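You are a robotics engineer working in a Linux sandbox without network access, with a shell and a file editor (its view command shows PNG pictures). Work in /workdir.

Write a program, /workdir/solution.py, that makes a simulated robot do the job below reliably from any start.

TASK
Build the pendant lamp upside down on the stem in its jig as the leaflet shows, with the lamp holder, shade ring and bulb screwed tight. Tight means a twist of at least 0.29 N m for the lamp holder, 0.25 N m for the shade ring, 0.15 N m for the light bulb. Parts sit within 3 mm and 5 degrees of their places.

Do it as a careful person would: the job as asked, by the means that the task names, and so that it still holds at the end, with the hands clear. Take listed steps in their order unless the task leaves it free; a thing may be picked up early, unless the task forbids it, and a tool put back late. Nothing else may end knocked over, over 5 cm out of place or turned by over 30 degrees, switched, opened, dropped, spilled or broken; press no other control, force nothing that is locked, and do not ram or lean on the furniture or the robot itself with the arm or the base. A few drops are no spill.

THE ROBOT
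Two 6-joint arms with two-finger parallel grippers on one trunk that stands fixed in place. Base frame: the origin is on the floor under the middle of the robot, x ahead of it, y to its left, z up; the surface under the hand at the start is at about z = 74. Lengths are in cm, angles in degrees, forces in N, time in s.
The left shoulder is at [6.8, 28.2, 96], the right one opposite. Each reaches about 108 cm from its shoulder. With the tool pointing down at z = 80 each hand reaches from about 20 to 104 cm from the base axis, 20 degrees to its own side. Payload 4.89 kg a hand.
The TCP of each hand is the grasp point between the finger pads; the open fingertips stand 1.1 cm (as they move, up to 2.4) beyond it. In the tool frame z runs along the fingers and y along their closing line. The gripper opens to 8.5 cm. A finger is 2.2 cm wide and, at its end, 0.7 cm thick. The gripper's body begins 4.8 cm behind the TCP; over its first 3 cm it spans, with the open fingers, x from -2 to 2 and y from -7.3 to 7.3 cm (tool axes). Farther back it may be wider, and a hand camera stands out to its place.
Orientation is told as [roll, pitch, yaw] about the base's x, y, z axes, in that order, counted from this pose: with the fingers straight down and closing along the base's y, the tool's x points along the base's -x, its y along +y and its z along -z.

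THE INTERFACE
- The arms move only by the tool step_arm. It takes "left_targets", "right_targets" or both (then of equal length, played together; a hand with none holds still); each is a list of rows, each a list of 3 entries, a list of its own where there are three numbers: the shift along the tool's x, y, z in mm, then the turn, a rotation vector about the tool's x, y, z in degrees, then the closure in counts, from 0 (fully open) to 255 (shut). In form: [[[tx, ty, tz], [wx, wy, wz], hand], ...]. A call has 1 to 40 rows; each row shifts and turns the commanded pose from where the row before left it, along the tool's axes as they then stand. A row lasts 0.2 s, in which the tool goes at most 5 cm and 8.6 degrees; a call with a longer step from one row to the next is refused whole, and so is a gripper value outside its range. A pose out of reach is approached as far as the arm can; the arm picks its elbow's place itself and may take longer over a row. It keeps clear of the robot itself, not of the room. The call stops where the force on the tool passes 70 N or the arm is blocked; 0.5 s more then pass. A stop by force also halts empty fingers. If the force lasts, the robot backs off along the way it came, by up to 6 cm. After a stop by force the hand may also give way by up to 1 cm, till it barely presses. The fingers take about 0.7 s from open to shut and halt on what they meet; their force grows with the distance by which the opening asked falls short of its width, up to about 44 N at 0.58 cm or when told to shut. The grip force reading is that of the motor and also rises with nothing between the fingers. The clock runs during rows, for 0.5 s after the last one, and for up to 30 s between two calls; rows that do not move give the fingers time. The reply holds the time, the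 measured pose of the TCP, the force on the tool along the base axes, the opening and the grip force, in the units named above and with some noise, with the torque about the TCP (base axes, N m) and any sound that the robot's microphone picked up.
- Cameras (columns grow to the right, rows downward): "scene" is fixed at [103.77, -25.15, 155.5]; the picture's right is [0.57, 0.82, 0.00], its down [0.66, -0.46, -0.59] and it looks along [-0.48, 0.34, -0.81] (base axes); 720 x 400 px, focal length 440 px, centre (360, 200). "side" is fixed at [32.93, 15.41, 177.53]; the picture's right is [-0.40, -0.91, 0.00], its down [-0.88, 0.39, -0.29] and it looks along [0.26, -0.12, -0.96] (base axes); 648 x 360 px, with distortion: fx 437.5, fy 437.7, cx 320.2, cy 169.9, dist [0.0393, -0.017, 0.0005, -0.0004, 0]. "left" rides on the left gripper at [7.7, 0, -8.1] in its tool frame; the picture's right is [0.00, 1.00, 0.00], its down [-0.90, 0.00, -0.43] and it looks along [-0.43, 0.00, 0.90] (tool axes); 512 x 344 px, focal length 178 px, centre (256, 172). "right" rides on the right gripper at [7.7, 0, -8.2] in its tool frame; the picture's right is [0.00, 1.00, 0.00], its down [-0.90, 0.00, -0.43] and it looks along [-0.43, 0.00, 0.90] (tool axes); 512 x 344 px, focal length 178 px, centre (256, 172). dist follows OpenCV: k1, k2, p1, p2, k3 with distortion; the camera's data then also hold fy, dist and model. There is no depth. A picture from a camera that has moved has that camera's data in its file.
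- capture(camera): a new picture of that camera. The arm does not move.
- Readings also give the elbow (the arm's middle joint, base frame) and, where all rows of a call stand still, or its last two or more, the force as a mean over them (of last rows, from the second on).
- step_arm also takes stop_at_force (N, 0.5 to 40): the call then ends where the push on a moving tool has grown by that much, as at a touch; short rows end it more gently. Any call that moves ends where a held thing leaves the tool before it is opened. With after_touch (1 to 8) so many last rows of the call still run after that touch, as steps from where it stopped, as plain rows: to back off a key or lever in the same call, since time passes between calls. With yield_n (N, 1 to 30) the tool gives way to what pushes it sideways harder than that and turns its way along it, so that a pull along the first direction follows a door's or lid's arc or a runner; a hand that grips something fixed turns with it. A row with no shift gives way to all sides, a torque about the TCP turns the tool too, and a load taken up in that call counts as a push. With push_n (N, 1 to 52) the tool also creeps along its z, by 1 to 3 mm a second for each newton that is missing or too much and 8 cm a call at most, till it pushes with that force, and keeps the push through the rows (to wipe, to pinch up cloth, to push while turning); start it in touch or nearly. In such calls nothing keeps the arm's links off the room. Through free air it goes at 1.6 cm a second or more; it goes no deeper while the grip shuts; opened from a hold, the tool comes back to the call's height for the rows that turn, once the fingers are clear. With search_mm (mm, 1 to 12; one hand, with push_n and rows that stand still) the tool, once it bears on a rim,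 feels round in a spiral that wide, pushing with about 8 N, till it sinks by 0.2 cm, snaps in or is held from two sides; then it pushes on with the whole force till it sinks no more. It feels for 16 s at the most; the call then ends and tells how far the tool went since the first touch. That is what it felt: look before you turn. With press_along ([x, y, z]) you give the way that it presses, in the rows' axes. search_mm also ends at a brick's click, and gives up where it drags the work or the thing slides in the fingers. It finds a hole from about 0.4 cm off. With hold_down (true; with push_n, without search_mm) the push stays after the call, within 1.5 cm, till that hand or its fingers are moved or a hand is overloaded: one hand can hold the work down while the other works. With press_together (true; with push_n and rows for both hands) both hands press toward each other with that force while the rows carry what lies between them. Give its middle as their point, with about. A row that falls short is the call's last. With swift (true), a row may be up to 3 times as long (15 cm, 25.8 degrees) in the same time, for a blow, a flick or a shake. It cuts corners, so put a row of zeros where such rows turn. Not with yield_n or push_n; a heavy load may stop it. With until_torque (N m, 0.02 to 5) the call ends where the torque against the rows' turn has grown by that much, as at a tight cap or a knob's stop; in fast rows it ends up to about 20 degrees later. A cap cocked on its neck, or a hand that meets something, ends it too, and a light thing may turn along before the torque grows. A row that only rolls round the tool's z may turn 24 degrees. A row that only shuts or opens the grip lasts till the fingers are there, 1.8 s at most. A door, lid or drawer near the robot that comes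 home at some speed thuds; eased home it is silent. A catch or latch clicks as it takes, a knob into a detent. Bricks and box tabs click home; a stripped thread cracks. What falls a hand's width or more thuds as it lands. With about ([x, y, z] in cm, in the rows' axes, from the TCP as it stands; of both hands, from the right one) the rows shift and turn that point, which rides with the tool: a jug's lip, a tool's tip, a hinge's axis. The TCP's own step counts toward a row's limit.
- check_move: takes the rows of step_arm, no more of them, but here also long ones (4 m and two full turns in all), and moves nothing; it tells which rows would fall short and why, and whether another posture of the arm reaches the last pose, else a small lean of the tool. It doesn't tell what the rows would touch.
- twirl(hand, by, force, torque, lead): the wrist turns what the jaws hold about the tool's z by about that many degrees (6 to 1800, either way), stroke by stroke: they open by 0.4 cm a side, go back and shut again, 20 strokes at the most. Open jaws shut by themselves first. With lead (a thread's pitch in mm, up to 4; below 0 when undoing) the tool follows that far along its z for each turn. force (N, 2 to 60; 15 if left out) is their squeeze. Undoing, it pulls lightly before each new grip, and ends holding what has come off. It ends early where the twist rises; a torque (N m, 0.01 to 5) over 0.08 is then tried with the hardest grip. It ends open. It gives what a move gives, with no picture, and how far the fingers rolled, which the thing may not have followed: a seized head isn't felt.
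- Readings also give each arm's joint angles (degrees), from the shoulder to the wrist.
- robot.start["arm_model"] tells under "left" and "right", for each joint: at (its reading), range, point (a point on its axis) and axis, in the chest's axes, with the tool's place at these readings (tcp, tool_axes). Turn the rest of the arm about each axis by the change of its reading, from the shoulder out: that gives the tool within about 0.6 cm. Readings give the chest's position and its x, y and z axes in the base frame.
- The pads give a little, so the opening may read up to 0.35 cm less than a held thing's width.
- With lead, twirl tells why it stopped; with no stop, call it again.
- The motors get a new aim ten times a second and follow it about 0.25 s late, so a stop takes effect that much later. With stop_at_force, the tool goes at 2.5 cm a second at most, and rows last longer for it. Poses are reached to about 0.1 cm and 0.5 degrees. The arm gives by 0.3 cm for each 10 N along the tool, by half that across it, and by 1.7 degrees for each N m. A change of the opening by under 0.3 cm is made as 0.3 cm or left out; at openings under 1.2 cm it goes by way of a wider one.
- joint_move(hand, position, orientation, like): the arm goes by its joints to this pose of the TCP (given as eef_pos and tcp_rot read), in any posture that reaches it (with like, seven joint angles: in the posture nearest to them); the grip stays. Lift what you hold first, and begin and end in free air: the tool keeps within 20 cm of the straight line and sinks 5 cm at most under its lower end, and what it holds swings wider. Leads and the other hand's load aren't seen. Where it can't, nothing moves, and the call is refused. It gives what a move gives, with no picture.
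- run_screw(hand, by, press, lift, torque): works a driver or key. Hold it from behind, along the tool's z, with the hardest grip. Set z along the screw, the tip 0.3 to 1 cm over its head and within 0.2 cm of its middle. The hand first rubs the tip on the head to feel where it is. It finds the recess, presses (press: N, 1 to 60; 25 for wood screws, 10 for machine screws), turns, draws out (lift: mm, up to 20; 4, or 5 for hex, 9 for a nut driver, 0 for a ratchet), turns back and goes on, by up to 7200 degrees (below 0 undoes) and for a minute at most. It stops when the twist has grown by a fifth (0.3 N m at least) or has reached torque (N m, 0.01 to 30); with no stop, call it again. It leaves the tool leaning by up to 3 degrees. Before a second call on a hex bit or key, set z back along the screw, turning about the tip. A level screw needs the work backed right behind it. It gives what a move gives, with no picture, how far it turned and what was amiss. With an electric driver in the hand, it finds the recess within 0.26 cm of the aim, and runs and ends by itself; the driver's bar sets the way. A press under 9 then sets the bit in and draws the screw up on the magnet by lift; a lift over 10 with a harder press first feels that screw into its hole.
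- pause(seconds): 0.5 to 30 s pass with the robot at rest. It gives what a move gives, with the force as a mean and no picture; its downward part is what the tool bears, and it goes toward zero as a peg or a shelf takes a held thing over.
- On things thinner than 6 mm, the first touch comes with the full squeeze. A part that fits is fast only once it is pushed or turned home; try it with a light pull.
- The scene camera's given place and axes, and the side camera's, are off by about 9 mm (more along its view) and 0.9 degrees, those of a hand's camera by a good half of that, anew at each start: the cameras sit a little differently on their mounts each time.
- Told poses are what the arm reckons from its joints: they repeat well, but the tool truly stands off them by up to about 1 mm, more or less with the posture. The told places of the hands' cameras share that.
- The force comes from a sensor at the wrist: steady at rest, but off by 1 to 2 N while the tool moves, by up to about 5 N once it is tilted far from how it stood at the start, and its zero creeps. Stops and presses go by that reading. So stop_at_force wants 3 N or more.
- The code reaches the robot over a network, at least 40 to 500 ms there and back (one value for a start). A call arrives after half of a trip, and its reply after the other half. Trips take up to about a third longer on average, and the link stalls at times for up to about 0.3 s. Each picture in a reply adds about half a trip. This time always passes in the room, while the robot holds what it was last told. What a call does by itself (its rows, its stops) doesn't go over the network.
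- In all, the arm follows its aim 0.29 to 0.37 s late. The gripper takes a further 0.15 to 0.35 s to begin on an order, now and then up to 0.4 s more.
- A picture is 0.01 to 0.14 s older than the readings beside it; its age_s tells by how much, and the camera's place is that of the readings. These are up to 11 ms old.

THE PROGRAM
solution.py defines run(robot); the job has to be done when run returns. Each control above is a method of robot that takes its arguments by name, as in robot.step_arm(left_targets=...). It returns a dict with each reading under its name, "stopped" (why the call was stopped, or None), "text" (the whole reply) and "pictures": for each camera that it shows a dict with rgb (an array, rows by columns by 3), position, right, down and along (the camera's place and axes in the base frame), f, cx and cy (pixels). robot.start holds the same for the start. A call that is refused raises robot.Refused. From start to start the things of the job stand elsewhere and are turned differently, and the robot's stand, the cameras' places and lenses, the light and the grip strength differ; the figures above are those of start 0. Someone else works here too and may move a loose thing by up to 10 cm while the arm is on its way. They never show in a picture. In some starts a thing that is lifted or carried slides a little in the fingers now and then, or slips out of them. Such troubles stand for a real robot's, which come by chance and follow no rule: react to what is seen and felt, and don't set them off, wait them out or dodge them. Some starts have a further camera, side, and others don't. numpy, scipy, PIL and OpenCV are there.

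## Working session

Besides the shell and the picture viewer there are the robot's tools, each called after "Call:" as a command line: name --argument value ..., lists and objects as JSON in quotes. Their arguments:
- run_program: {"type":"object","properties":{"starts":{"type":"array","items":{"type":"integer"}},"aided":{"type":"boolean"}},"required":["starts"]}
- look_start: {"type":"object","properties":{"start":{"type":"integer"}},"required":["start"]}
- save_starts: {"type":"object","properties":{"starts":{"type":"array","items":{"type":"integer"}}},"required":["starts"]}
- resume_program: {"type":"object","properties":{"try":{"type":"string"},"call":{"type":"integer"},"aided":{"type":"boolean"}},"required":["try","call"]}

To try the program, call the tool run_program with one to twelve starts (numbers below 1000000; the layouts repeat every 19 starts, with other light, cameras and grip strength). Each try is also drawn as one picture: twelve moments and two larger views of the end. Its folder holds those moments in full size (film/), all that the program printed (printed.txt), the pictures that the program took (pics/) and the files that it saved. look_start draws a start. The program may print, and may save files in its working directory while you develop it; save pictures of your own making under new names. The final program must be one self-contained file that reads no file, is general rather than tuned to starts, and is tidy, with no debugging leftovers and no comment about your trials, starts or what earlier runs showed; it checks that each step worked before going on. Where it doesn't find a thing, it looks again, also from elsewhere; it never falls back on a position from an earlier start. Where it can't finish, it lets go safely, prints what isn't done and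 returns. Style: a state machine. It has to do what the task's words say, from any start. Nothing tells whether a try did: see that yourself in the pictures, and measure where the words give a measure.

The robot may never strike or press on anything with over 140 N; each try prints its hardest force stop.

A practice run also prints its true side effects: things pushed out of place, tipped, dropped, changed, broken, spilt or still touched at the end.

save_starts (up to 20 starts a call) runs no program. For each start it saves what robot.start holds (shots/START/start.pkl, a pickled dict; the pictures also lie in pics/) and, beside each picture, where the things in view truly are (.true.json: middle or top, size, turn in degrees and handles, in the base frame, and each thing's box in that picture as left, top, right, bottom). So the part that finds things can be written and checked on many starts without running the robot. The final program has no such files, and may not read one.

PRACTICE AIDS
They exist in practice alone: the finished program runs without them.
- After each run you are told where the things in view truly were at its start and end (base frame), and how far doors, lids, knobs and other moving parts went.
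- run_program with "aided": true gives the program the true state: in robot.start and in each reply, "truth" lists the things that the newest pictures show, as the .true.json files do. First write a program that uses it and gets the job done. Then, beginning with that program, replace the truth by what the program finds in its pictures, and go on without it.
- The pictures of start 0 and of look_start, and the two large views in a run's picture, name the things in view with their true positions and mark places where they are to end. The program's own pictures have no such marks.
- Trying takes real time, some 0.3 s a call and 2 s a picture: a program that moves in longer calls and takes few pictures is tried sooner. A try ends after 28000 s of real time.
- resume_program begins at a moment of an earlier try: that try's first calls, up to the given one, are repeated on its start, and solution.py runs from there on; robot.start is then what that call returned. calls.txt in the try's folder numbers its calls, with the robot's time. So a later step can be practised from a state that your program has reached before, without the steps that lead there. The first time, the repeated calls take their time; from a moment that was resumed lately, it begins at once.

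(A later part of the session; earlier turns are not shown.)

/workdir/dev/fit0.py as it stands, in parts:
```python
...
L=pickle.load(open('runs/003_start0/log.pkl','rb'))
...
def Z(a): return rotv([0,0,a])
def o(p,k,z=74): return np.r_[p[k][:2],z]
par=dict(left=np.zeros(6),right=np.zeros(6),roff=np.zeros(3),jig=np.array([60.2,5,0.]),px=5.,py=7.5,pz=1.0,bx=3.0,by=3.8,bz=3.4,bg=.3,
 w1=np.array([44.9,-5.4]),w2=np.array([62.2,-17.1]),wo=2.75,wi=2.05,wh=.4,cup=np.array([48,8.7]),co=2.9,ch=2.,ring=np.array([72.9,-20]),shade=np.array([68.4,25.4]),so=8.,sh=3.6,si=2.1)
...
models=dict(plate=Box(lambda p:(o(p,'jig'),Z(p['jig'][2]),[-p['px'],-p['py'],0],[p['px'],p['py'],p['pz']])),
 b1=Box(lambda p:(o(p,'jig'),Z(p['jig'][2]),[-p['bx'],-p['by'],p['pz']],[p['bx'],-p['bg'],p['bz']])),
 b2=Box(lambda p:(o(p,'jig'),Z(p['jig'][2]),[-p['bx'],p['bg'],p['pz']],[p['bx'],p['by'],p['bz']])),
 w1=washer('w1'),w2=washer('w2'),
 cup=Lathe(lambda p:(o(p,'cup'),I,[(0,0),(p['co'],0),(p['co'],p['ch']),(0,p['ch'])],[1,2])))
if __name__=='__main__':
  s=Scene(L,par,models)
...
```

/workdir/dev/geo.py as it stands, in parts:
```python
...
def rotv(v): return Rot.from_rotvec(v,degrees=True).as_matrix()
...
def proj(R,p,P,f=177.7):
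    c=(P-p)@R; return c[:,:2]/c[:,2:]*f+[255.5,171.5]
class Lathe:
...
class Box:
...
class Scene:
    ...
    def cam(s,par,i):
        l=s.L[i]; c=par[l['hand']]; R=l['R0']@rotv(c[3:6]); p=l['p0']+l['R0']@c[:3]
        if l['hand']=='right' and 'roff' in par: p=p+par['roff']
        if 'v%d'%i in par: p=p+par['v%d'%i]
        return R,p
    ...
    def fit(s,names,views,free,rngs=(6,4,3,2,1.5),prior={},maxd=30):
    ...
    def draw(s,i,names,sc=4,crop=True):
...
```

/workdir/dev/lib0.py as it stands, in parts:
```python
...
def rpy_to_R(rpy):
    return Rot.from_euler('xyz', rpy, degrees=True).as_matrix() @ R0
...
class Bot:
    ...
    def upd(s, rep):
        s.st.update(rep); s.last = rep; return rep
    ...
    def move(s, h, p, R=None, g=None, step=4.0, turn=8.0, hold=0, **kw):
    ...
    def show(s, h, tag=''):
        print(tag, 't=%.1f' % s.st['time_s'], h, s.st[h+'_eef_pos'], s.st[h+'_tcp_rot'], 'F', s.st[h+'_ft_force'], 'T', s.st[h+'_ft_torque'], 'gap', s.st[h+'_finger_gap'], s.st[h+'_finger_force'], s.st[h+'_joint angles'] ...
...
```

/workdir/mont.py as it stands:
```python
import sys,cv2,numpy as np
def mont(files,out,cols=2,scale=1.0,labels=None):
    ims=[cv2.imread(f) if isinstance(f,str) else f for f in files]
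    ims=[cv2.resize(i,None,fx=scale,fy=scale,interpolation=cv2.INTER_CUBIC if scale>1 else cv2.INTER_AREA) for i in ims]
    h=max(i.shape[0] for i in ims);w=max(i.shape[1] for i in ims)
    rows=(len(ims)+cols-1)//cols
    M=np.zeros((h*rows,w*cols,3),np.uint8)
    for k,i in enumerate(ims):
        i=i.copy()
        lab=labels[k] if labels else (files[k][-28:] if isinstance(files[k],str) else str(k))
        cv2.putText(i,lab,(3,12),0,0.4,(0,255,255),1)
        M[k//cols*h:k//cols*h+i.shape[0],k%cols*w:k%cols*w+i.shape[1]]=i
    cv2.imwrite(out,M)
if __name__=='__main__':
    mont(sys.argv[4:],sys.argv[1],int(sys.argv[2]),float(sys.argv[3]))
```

View /workdir/v/a.png

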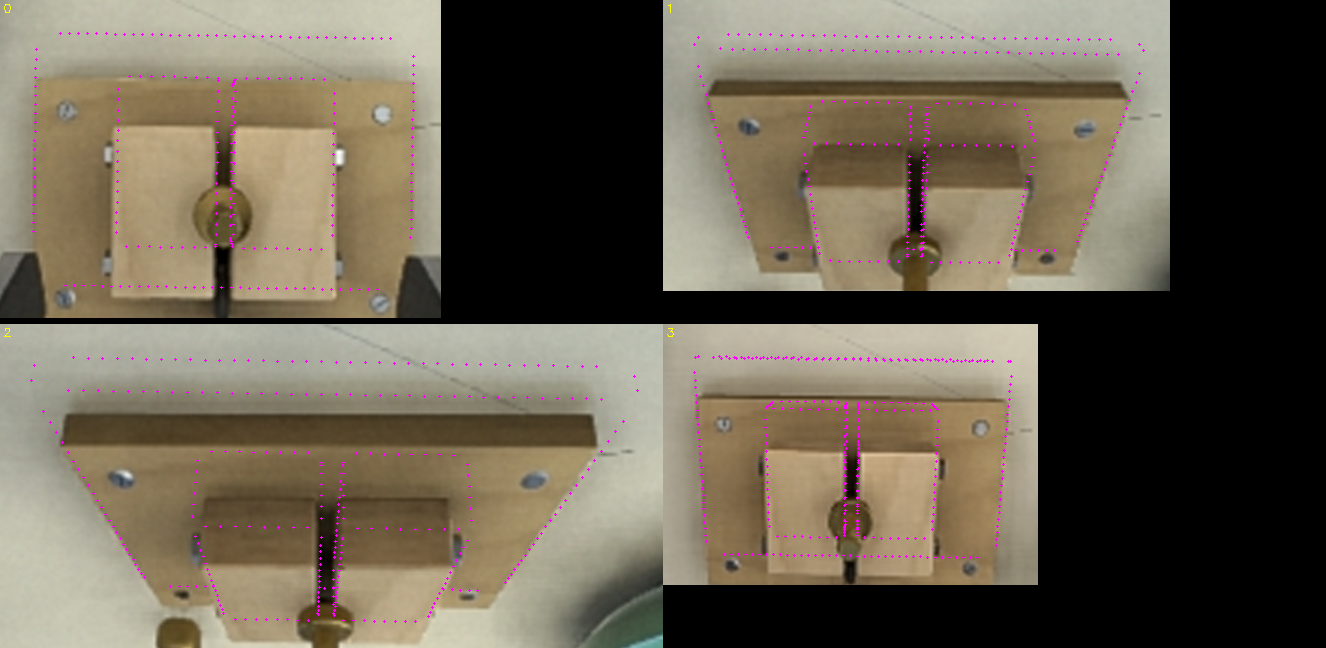

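```bash
cd /workdir; cat > dev/fit1.py <<'E'
import sys; sys.path[:0]=['dev','.']
from fit0 import *
par.update(left=np.array([-0.04,0.011,-1.11,0.446,-0.611,-0.407]),right=np.array([0.28,-0.241,0.452,0.298,0.022,-0.435]),jig=np.array([62.,5,0]))
V=range(len(L)); J=['plate','b1','b2']
for ut in (False,True):
  s=Scene(L,par,models,usetool=ut)
  s.fit(J,V,['jig','px','py','pz','bx','by','bz','bg'],rngs=(6,4,3),maxd=32)
  s.fit(J+['w1','w2','cup'],V,['left','right','w1','w2','cup','wo','wi','co','ch','wh','jig','px','py','pz','bx','by','bz','bg','roff'],rngs=(4,3,2,1.5,1.5),maxd=32)
  pickle.dump(s.par,open('dev/par%d.pkl'%ut,'wb'))
  for i in V: s.par['v%d'%i]=np.zeros(3)
  s.fit(J+['w1','w2','cup'],V,['v%d'%i for i in V],rngs=(1.5,),maxd=32,prior={'v':100})
  print(np.std([s.par['v%d'%i] for i in V],axis=0))
mont([s.draw(i,J,3) for i in (4,7,8,20)],'v/a.png',2)
E
time python3 dev/fit1.py
```

```text
median 0.29 n 6920 {'jig': [62.013, 5.029, -0.006], 'px': 5.026, 'py': 7.507, 'pz': 1.064, 'bx': 2.957, 'by': 3.861, 'bz': 3.615, 'bg': 0.325}
median 0.205 n 12676 {'left': [-0.082, 0.024, -1.111, 0.48, -0.512, -0.477], 'right': [0.271, -0.21, 0.444, 0.324, 0.049, -0.444], 'w1': [44.898, -5.306], 'w2': [62.159, -17.043], 'cup': [48.047, 8.784], 'wo': 2.75, 'wi': 1.999, 'co': 2.696, 'ch': 1.939, 'wh': 0.26, 'jig': [61.979, 5.057, 0.007], 'px': 5.005, 'py': 7.488, 'pz': 1.078, 'bx': 2.964, 'by': 3.862, 'bz': 3.627, 'bg': 0.322, 'roff': [-0.079, 0.066, -0.031]}
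median 0.177 n 12620 {'v0': [-0.026, -0.01, 0.003], 'v1': [0.018, -0.007, -0.016], 'v2': [0.011, 0.01, 0.045], 'v3': [0.001, -0.009, 0.055], 'v4': [-0.004, 0.007, -0.002], 'v5': [-0.015, 0.004, -0.014], 'v6': [-0.002, -0.013, 0.024], 'v7': [0.009, -0.006, 0.006], 'v8': [0.006, -0.012, 0.001], 'v9': [-0.002, -0.013, 0.013], 'v10': [0.034, -0.009, -0.037], 'v11': [-0.001, 0.019, -0.011], 'v12': [0.009, -0.004, -0.021], 'v13': [0.026, 0.014, -0.0], 'v14': [-0.004, -0.006, -0.016], 'v15': [-0.022, -0.003, -0.026], 'v16': [0.012, 0.011, -0.018], 'v17': [0.0, 0.0, 0.0], 'v18': [-0.02, 0.013, 0.016], 'v19': [0.002, 0.0, 0.009], 'v20': [0.006, -0.017, -0.007], 'v21': [0.012, -0.025, -0.01], 'v22': [-0.005, 0.015, 0.011], 'v23': [0.012, -0.007, -0.007], 'v24': [0.016, -0.003, 0.022], 'v25': [-0.013, 0.022, -0.021], 'v26': [-0.031, -0.006, -0.002], 'v27': [0.002, 0.016, 0.018], 'v28': [0.016, -0.027, -0.009], 'v29': [-0.009, 0.008, 0.011], 'v30': [-0.003, -0.003, -0.007], 'v31': [0.025, 0.019, -0.028], 'v32': [0.003, 0.005, -0.005], 'v33': [0.027, -0.006, -0.026]}
[0.01502138 0.01222276 0.01960105]
median 0.255 n 6920 {'jig': [61.988, 5.046, -0.041], 'px': 5.007, 'py': 7.505, 'pz': 1.092, 'bx': 2.961, 'by': 3.857, 'bz': 3.639, 'bg': 0.327}
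median 0.198 n 12684 {'left': [-0.084, -0.041, -1.167, 0.403, -0.493, -0.48], 'right': [0.293, -0.257, 0.432, 0.287, 0.055, -0.442], 'w1': [44.869, -5.284], 'w2': [62.131, -17.021], 'cup': [48.014, 8.807], 'wo': 2.743, 'wi': 2.008, 'co': 2.696, 'ch': 1.962, 'wh': 0.295, 'jig': [61.954, 5.077, -0.015], 'px': 5.002, 'py': 7.485, 'pz': 1.112, 'bx': 2.967, 'by': 3.865, 'bz': 3.649, 'bg': 0.323, 'roff': [-0.016, 0.051, -0.012]}
median 0.174 n 12653 {'v0': [-0.015, -0.008, -0.002], 'v1': [0.014, -0.018, -0.041], 'v2': [0.002, -0.007, 0.021], 'v3': [0.003, 0.007, 0.033], 'v4': [0.002, 0.012, -0.024], 'v5': [-0.013, -0.013, -0.004], 'v6': [0.003, -0.018, -0.001], 'v7': [0.002, 0.003, 0.01], 'v8': [-0.023, 0.012, 0.003], 'v9': [0.01, -0.005, 0.001], 'v10': [0.022, 0.004, -0.036], 'v11': [-0.029, 0.012, -0.015], 'v12': [0.025, -0.0, -0.033], 'v13': [0.024, -0.007, -0.013], 'v14': [-0.032, -0.0, -0.007], 'v15': [-0.012, -0.008, -0.037], 'v16': [0.007, 0.005, 0.002], 'v17': [0.0, 0.0, 0.0], 'v18': [-0.003, 0.006, 0.016], 'v19': [0.0, 0.006, 0.039], 'v20': [0.028, -0.008, 0.009], 'v21': [0.003, -0.021, 0.006], 'v22': [-0.001, 0.009, -0.018], 'v23': [-0.014, -0.019, -0.002], 'v24': [0.001, -0.016, 0.024], 'v25': [0.015, 0.031, -0.003], 'v26': [0.024, -0.016, 0.006], 'v27': [-0.005, 0.01, 0.008], 'v28': [0.01, -0.031, -0.013], 'v29': [-0.013, 0.007, -0.004], 'v30': [0.003, 0.012, 0.001], 'v31': [-0.003, 0.007, -0.009], 'v32': [0.009, -0.005, -0.003], 'v33': [0.023, 0.006, -0.017]}
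[0.01491293 0.01261124 0.01817937]
real	0m37.986s
user	0m37.264s
sys	0m0.274s
```

View /workdir/v/a.png

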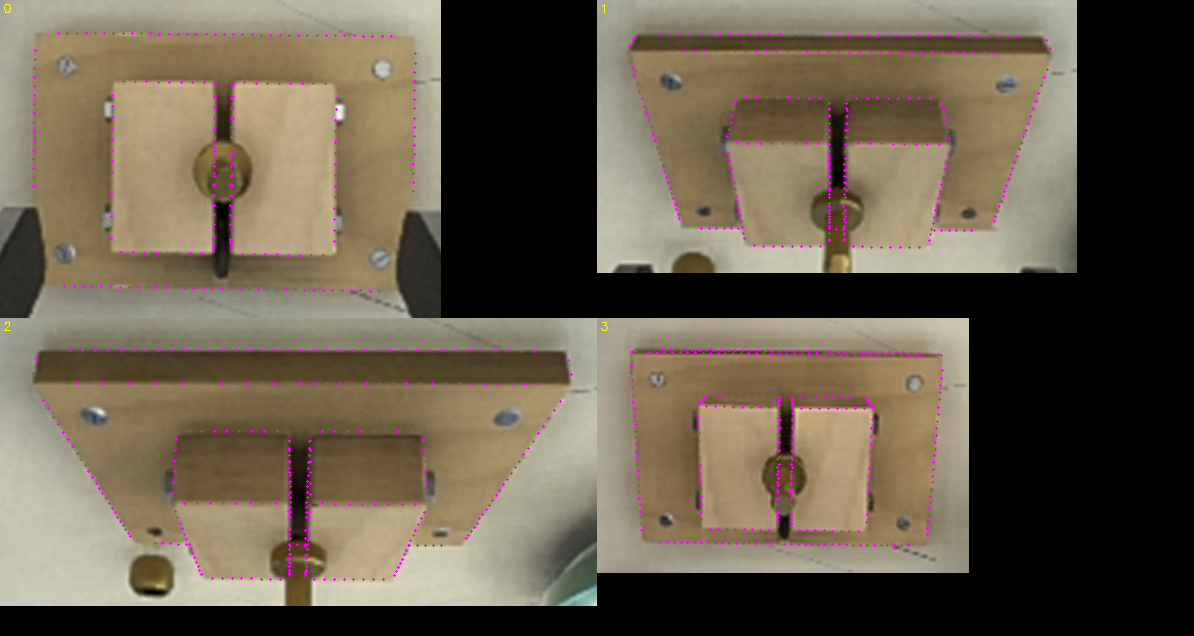

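```bash
cd /workdir; cat > dev/fit2.py <<'E'
import sys; sys.path[:0]=['dev','.']
from fit0 import *
s=Scene(L,pickle.load(open('dev/par1.pkl','rb')),models,usetool=True)
def side(i,c,rr,z0,z1,sc):
    R,p=s.cam(s.par,i); d=np.r_[c[:2]-p[:2],0]; d/=np.linalg.norm(d); u=np.cross(d,[0,0,1])
    a,b=np.meshgrid(np.arange(-rr,rr,1/sc),np.arange(z1,z0,-1/sc))
    P=np.r_[c[:2],74]+a.reshape(-1,1)*u+b.reshape(-1,1)*[0,0,1]
    uv=proj(R,p,P).reshape(*a.shape,2).astype(np.float32)
    im=cv2.remap(L[i]['pic']['rgb'][...,::-1],uv[...,0],uv[...,1],cv2.INTER_CUBIC); im=(255*(im/255.)**.6).astype(np.uint8); ov=im.copy()
    for z in np.arange(np.ceil(z0),z1): cv2.line(ov,(0,int((z1-z)*sc)),(9999,int((z1-z)*sc)),(255,0,255),1); cv2.putText(im,'%d'%z,(2,int((z1-z)*sc)),0,.4,(0,0,255))
    for r in np.arange(-int(rr),rr): cv2.line(ov,(int((r+rr)*sc),0),(int((r+rr)*sc),9999),(255,0,255),1)
    print(i,'cam dist',np.linalg.norm(c[:2]-p[:2]),'z',p[2]-74)
    return cv2.addWeighted(im,.7,ov,.3,0)
if __name__=='__main__':
  mont([side(8,s.par['jig'],3.5,2,9,60),side(11,np.array([48.7,22.6]),3.5,-.5,6.5,60),side(17,np.array([48.7,22.6]),3.5,-.5,6.5,60),side(28,np.array([72.9,-20]),3.5,-2,5,60),side(31,s.par['jig'],3.5,2,9,60),side(8,np.array([71.5,-2.9]),3.5,-2,5,60)],'v/a.png',3)
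  cv2.imwrite('v/b.png',side(17,np.array([68.4,25.4]),9,-2,6,50))
E
time python3 dev/fit2.py
```

```text
8 cam dist 17.35475826633368 z 12.012608126713332
11 cam dist 16.7755632336961 z 8.577124227871238
17 cam dist 23.87691493611292 z 8.341217825692993
28 cam dist 15.129716334460262 z 7.048745015885558
31 cam dist 31.059958968316153 z 8.553522817909524
8 cam dist 28.01603778647035 z 12.012608126713332
17 cam dist 22.778567130006245 z 8.341217825692993
real	0m1.073s
user	0m1.060s
sys	0m0.223s
```

View /workdir/v/a.png

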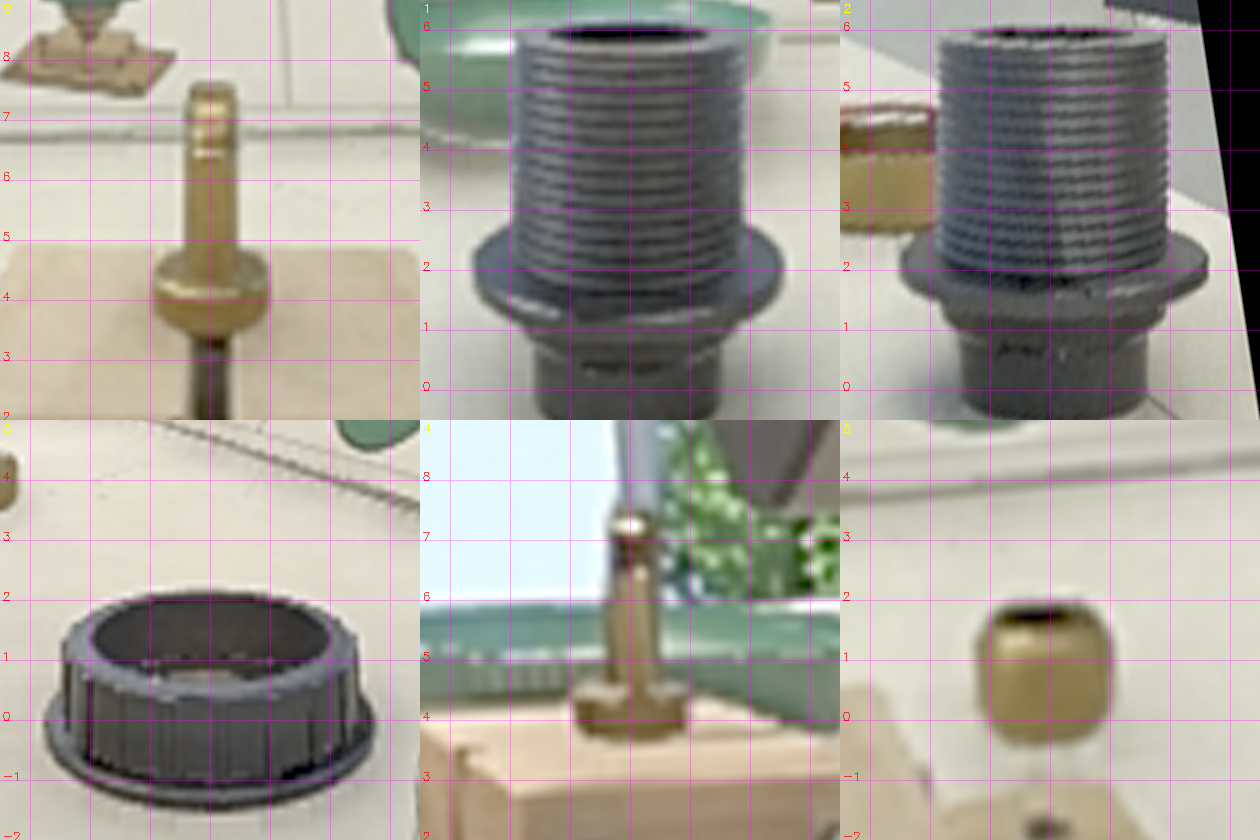

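View /workdir/v/b.png

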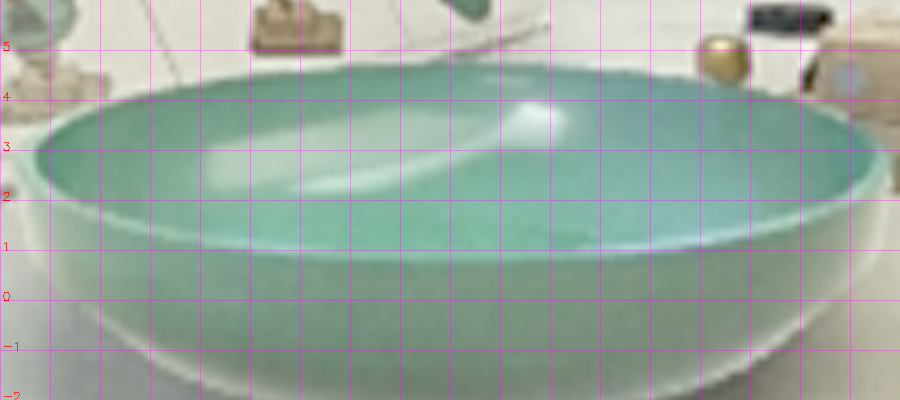

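```bash
cd /workdir; cat > dev/fit3.py <<'E'
import sys; sys.path[:0]=['dev','.']
from fit0 import *
par=pickle.load(open('dev/par1.pkl','rb'))
par.update(stem=par['jig'][:2].copy(),sd=np.array([.95,3.8,4.4,.45,7.5]),holder=np.array([48.7,22.6]),hd=np.array([1.5,1.,1.9,1.9,2.55,2.2,1.9,6.,1.3]),
 rd=np.array([2.7,.2,2.45,1.5,2.0]),spacer=np.array([71.5,-2.9]),pd=np.array([.8,1.15,.4,1.4,.8,1.8,.5]),cd=np.array([2.7,2.,2.5,.2,.5]),
 shd=np.array([2.05,.3,8.,3.5,7.7]),sho=np.array([4.,5.8,7.,7.7]),bulb=np.array([52.4,-7.3,75.9,-10.,0.]),bd=np.array([.6,1.3,1.3,1.35,1.55,1.85,2.25]),bz_=np.array([2.2,5.45]),
 stand=np.array([61.9,-25.9,0.]),std=np.array([2.8,2.8,2.2,1.45]),rails=np.array([51.5,-19.,0.]),rad=np.array([1.2,1.9,8.5,.8]))
def stem(p): a=p['sd']; return o(p,'stem'),I,[(0,a[1]),(a[0],a[1]),(a[0],a[2]),(a[3],a[2]),(a[3],a[4]),(0,a[4])],[1,2,4]
def holder(p): a=p['hd']; return o(p,'holder'),I,[(0,0),(a[0],0),(a[0],a[1]),(a[2],a[1]+.3),(a[2],a[3]),(a[4],a[3]),(a[4],a[5]),(a[6],a[5]),(a[6],a[7]),(a[8],a[7]),(a[8],3.5),(0,3.5)],[1,5,6,8,9]
def ring(p): a=p['rd']; return o(p,'ring'),I,[(a[4],0),(a[0],0),(a[0],a[1]),(a[2],a[1]),(a[2],a[3]),(a[4],a[3])],[0,1,4,5]
def spacer(p): a=p['pd']; return o(p,'spacer'),I,[(a[6],0),(a[0],0),(a[1],a[2]),(a[1],a[3]),(a[4],a[5]),(a[6],a[5])],[1,2,3,4,5]
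def cup(p): a=p['cd']; return o(p,'cup'),I,[(a[4],0),(a[0],0),(a[0],a[1]),(a[2],a[1]),(a[2],a[3]),(a[4],a[3])],[1,2,3,5]
def shade(p):
    a=p['shd'];b=p['sho']; return o(p,'shade'),I,[(a[0],0),(b[0],0.02),(b[1],.5),(b[2],1.3),(b[3],2.3),(a[2],a[3]),(a[4],a[3]),(7.4,2.4),(6.8,1.5),(5.7,.8),(4,a[1]),(a[0],a[1])],[0,5,6,11]
def bulb(p):
    b=p['bulb'];a=p['bd'];z=p['bz_']; A=Z(b[4])@rotv([0,90+b[3],0])
    pr=[(0,0),(a[0],0),(a[1],.5),(a[2],z[0]),(a[3],z[0]+.05),(a[4],3),(a[5],3.7)]+[(a[6]*np.cos(t),z[1]+a[6]*np.sin(t)) for t in np.radians([-20,-5,10,25,40,55,70,85])]+[(0,z[1]+a[6])]
    return b[:3]-A[:,2]*3.85,A,pr,[3]
models.update(stem=Lathe(stem),holder=Lathe(holder),ring=Lathe(ring),spacer=Lathe(spacer),cup=Lathe(cup),shade=Lathe(shade),bulb=Lathe(bulb),
 stand=Box(lambda p:(o(p,'stand'),Z(p['stand'][2]),[-p['std'][0],-p['std'][1],0],p['std'][:3])),
 hole=Lathe(lambda p:(o(p,'stand'),I,[(p['std'][3],p['std'][2]+.02),(p['std'][3]+.01,p['std'][2]+.021)],[0])),
 r1=Box(lambda p:(o(p,'rails'),Z(p['rails'][2]),[p['rad'][0],-p['rad'][2],0],[p['rad'][1],p['rad'][2],p['rad'][3]])),
 r2=Box(lambda p:(o(p,'rails'),Z(p['rails'][2]),[-p['rad'][1],-p['rad'][2],0],[-p['rad'][0],p['rad'][2],p['rad'][3]])))
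if __name__=='__main__':
  s=Scene(L,par,models,usetool=True); V=range(len(L))
  s.fit(['stem'],V,['stem','sd'],rngs=(3,2,1.5),maxd=30)
  s.fit(['holder'],V,['holder','hd'],rngs=(3,2,1.5),maxd=28)
  s.fit(['ring'],V,['ring','rd'],rngs=(3,2,1.5),maxd=26)
  s.fit(['spacer'],V,['spacer','pd'],rngs=(3,2,1.5),maxd=28)
  s.fit(['cup'],V,['cup','cd'],rngs=(2,1.5,1.5),maxd=24)
  s.fit(['shade'],V,['shade','shd','sho'],rngs=(4,3,2,1.5),maxd=30)
  s.fit(['bulb'],V,['bulb','bd','bz_'],rngs=(5,4,3,2,1.5),maxd=28)
  s.fit(['stand','hole'],V,['stand','std'],rngs=(9,6,4,3,2,1.5),maxd=28)
  s.fit(['r1','r2'],V,['rails','rad'],rngs=(9,6,4,3,2,1.5),maxd=28)
  pickle.dump(s.par,open('dev/par3.pkl','wb'))
  ims=[s.draw(i,n,k) for i,n,k in [(8,['stem'],5),(11,['holder'],4),(25,['spacer'],6),(13,['cup'],4),(17,['shade'],2),(16,['shade'],2),(30,['bulb'],3),(31,['bulb'],4),(32,['stand','hole'],3),(33,['r1','r2'],1),(27,['ring'],4),(12,['cup'],4)]]
  mont(ims,'v/a.png',4)
E
time python3 dev/fit3.py
```

```text
median 0.237 n 1373 {'stem': [61.951, 5.068], 'sd': [0.982, 3.91, 4.451, 0.469, 7.424]}
median 0.253 n 1617 {'holder': [48.649, 22.62], 'hd': [1.558, 1.194, 2.12, 2.024, 2.588, 2.254, 1.934, 5.952, 1.35]}
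median 0.228 n 784 {'ring': [72.898, -19.967], 'rd': [2.727, 0.095, 2.426, 1.399, 2.004]}
median 0.228 n 347 {'spacer': [71.478, -2.802], 'pd': [0.964, 1.18, 0.301, 1.255, 0.949, 1.743, 0.5]}
median 0.263 n 1205 {'cup': [47.993, 8.803], 'cd': [2.693, 1.975, 2.694, 0.217, 0.517]}
median 0.149 n 1342 {'shade': [68.332, 25.441], 'shd': [2.063, 0.241, 7.882, 3.547, 7.882], 'sho': [4.0, 6.291, 7.522, 7.756]}
median 0.142 n 1238 {'bulb': [52.186, -7.214, 75.847, -10.363, 1.268], 'bd': [0.771, 1.275, 1.318, 1.366, 1.468, 1.66, 2.262], 'bz_': [2.393, 5.522]}
median 0.312 n 679 {'stand': [62.094, -25.778, 0.026], 'std': [2.499, 3.3, 1.87, 1.882]}
median 0.199 n 942 {'rails': [51.45, -18.428, -0.015], 'rad': [1.036, 1.785, 8.489, 0.678]}
real	0m8.417s
user	0m6.626s
sys	0m0.250s
```

View /workdir/v/a.png

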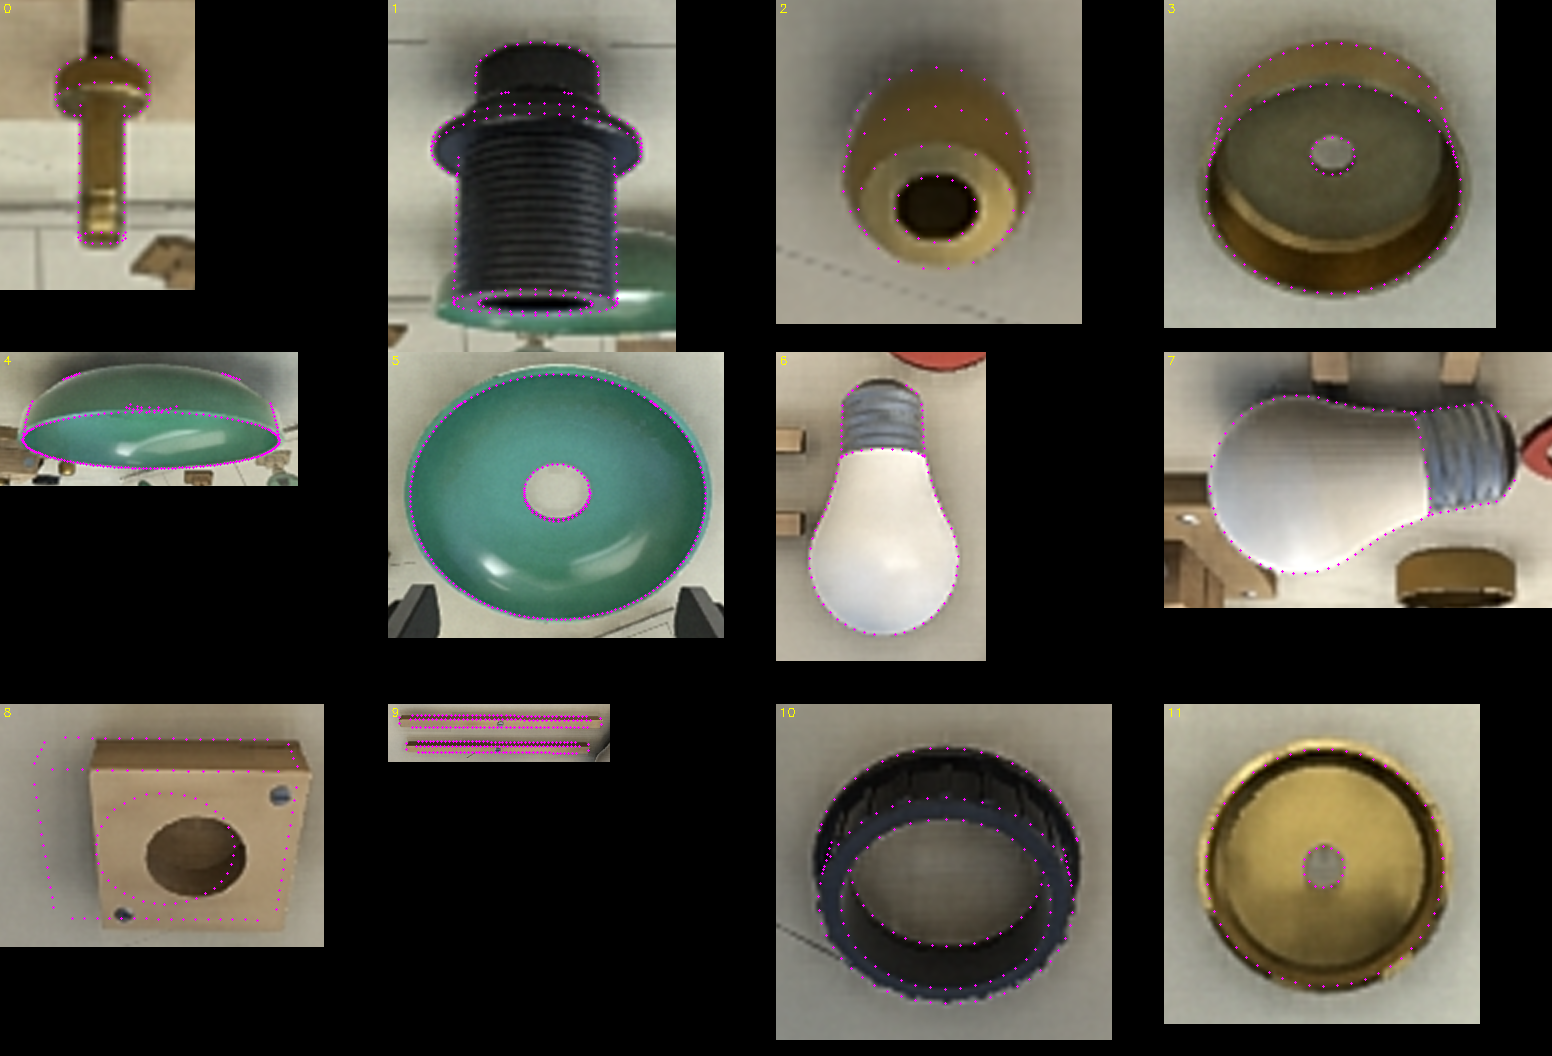

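```bash
cd /workdir; cat dev/lib0.py > solution.py; cat >> solution.py <<'E'
def run(robot):
    b = Bot(robot); h='right'; D = rpy_to_R([0,0,0])
    b.move(h, [58, -42, 80], D, hold=2); b.show(h)
    for g in (0, 40, 80, 100, 120, 160, 200, 230, 255):
        b.grip[h]=g
        b.upd(robot.step_arm(right_targets=[[[0,0,0],[0,0,0],g]]))
        b.move(h, [58, -42, 77.2], D, hold=2); b.show(h, 'g%d'%g)
        b.move(h, [58, -42, 74.5], D, step=0.1, stop_at_force=4); b.show(h, '  touch')
        b.upd(robot.pause(seconds=0.5)); print('   ', b.st['right_eef_pos'], b.st['right_mean force'])
        if g==0: print(b.last['text'])
        b.move(h, [58, -42, 78], D)
    for d in (0.1,0.1,0.2,-0.2,-0.2,0.5,-0.5,1,-1,0,0):
        b.upd(robot.step_arm(right_targets=[[[d,0,0],[0,0,0],255]]+[[[0,0,0],[0,0,0],255]]*2)); b.show(h,'d%.1f'%d)
    for k in range(3):
        for p,rpy in (([62,5,90],[0,0,0]),([62,5,90],[0,0,90]),([50,-20,85],[0,0,0])):
            b.move(h,p,rpy_to_R(rpy)); b.show(h,'a')
            b.upd(robot.pause(seconds=0.5)); b.show(h,'  b')
            b.move(h,p,rpy_to_R(rpy)); b.show(h,'  c')
            b.move(h,p,rpy_to_R(rpy)); b.show(h,'  d')
        break
E
```

```text
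(no output)
```

Call:
run_program --starts '[0]' --aided true

```text
start 0: the program ran to its end; ended at 117 s after 69 calls; force stops 0; side effects: none; picture: runs/004_start0/film.png
truly, at the start (base frame, cm): brass spacer middle [71.5, -2.9, 74.9], turned -50.0 degrees; brass cup middle [48.0, 8.7, 75.0], turned -126.0 degrees; fibre washer middle [44.9, -5.4, 74.2], turned -90.0 degrees; fibre washer middle [62.2, -17.1, 74.2], turned -97.0 degrees; glass shade middle [68.4, 25.4, 75.8], turned 113.0 degrees; lamp holder middle [48.7, 22.6, 77.0], turned -176.0 degrees; shade ring middle [72.9, -20.0, 74.7], turned 126.0 degrees; light bulb middle [52.3, -7.3, 75.9], turned 115.0 degrees; pendant leaflet middle [92.9, 7.9, 87.3], turned -86.0 degrees
truly, at the end (base frame, cm): brass spacer middle [71.5, -2.9, 74.9], turned -50.0 degrees; brass cup middle [48.0, 8.7, 75.0], turned -126.0 degrees; fibre washer middle [44.9, -5.4, 74.2], turned -90.0 degrees; fibre washer middle [62.2, -17.1, 74.2], turned -97.0 degrees; glass shade middle [68.4, 25.4, 75.8], turned 113.0 degrees; lamp holder middle [48.7, 22.6, 77.0], turned -176.0 degrees; shade ring middle [72.9, -20.0, 74.7], turned 126.0 degrees; light bulb middle [52.3, -7.3, 75.9], turned 115.0 degrees; pendant leaflet middle [92.9, 7.9, 87.3], turned -86.0 degrees
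 [0.3, -0.2, -0.3] T [0.03, 0.05, -0.02] gap 0.0 36.0 [-14.9, 25.0, 0.0, 120.5, 145.4, 90.0, -14.9] None
d-1.0 t=94.8 right [58.02, -42.04, 78.0] [0.0, 0.0, 0.0] F [0.0, -0.4, -0.4] T [0.04, -0.01, -0.02] gap 0.0 35.6 [-15.0, 25.1, 0.0, 120.3, 145.4, 90.0, -15.0] None
d0.0 t=96.2 right [58.02, -42.04, 78.01] [0.0, 0.0, 0.0] F [0.1, -0.3, -0.1] T [0.03, 0.01, -0.02] gap 0.0 35.7 [-15.0, 25.1, 0.0, 120.3, 145.4, 90.0, -15.0] None
d0.0 t=97.7 right [58.02, -42.04, 78.01] [0.0, 0.0, 0.0] F [0.0, -0.3, -0.5] T [0.04, 0.0, -0.01] gap 0.0 35.3 [-15.0, 25.1, 0.0, 120.3, 145.4, 90.0, -15.0] None
a t=101.1 right [61.99, 5.06, 89.97] [-0.1, 0.1, 0.0] F [0.1, -0.5, -0.1] T [0.07, -0.01, -0.01] gap 0.0 35.5 [29.5, 37.6, 0.0, 75.6, 113.1, 90.1, 29.5] None
  b t=102.3 right [61.99, 5.04, 89.99] [0.0, 0.0, 0.0] F [0.1, -0.9, 0.0] T [0.12, 0.0, -0.02] gap 0.0 35.3 [29.5, 37.6, 0.0, 75.7, 113.3, 90.0, 29.5] None
  c t=103.3 right [61.99, 5.04, 89.99] [0.0, 0.0, 0.0] F [0.4, -0.9, -0.2] T [0.12, 0.03, -0.01] gap 0.0 35.3 [29.5, 37.6, 0.0, 75.7, 113.3, 90.0, 29.5] None
  d t=104.4 right [62.1, 4.98, 90.0] [0.0, 0.0, 0.0] F [-0.2, -0.5, -0.1] T [0.06, -0.05, 0.0] gap 0.0 35.4 [29.4, 37.6, 0.0, 75.7, 113.3, 90.0, 29.4] None
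a t=107.6 right [62.03, 5.03, 90.0] [0.1, 0.0, 89.8] F [-0.2, -0.2, -0.6] T [0.03, -0.02, 0.0] gap 0.0 35.5 [29.4, 37.6, 0.0, 75.6, 113.1, 89.9, -60.4] None
  b t=108.8 right [62.03, 5.03, 90.0] [0.1, 0.0, 89.8] F [0.1, -0.4, -0.5] T [0.05, 0.02, 0.0] gap 0.0 35.4 [29.4, 37.6, 0.0, 75.6, 113.1, 89.9, -60.3] None
  c t=109.9 right [61.96, 4.95, 90.01] [0.1, 0.0, 90.3] F [-0.2, 0.0, -0.4] T [-0.01, -0.02, -0.01] gap 0.0 34.8 [29.4, 37.5, 0.0, 75.9, 113.2, 89.9, -60.9] None
  d t=110.9 right [62.01, 5.04, 90.0] [-0.3, 0.3, 89.8] F [0.4, -0.1, -0.6] T [0.02, 0.05, -0.01] gap 0.0 35.8 [29.6, 37.5, 0.0, 75.8, 113.5, 90.4, -60.2] None
a t=114.2 right [50.01, -19.97, 84.94] [0.5, -0.1, 0.1] F [0.0, 0.3, -0.1] T [-0.05, 0.0, 0.0] gap 0.0 35.9 [10.6, 13.6, 0.0, 122.4, 136.1, 89.6, 10.5] None
  b t=115.3 right [50.01, -19.95, 84.93] [0.4, 0.0, 0.1] F [-0.1, 0.6, -0.2] T [-0.07, -0.01, 0.0] gap 0.0 35.5 [10.6, 13.6, 0.0, 122.4, 136.1, 89.6, 10.5] None
  c t=116.3 right [50.0, -20.07, 84.97] [0.0, 0.3, 0.1] F [-0.1, 0.4, -0.1] T [-0.07, 0.01, -0.01] gap 0.0 35.7 [10.6, 13.7, 0.0, 122.1, 135.5, 89.9, 10.6] None
  d t=117.4 right [50.05, -19.98, 84.96] [-0.3, -0.2, 0.1] F [-0.1, 0.1, -0.3] T [-0.01, -0.01, 0.0] gap 0.0 35.1 [10.9, 13.7, 0.0, 122.1, 136.0, 90.3, 10.9] None
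```

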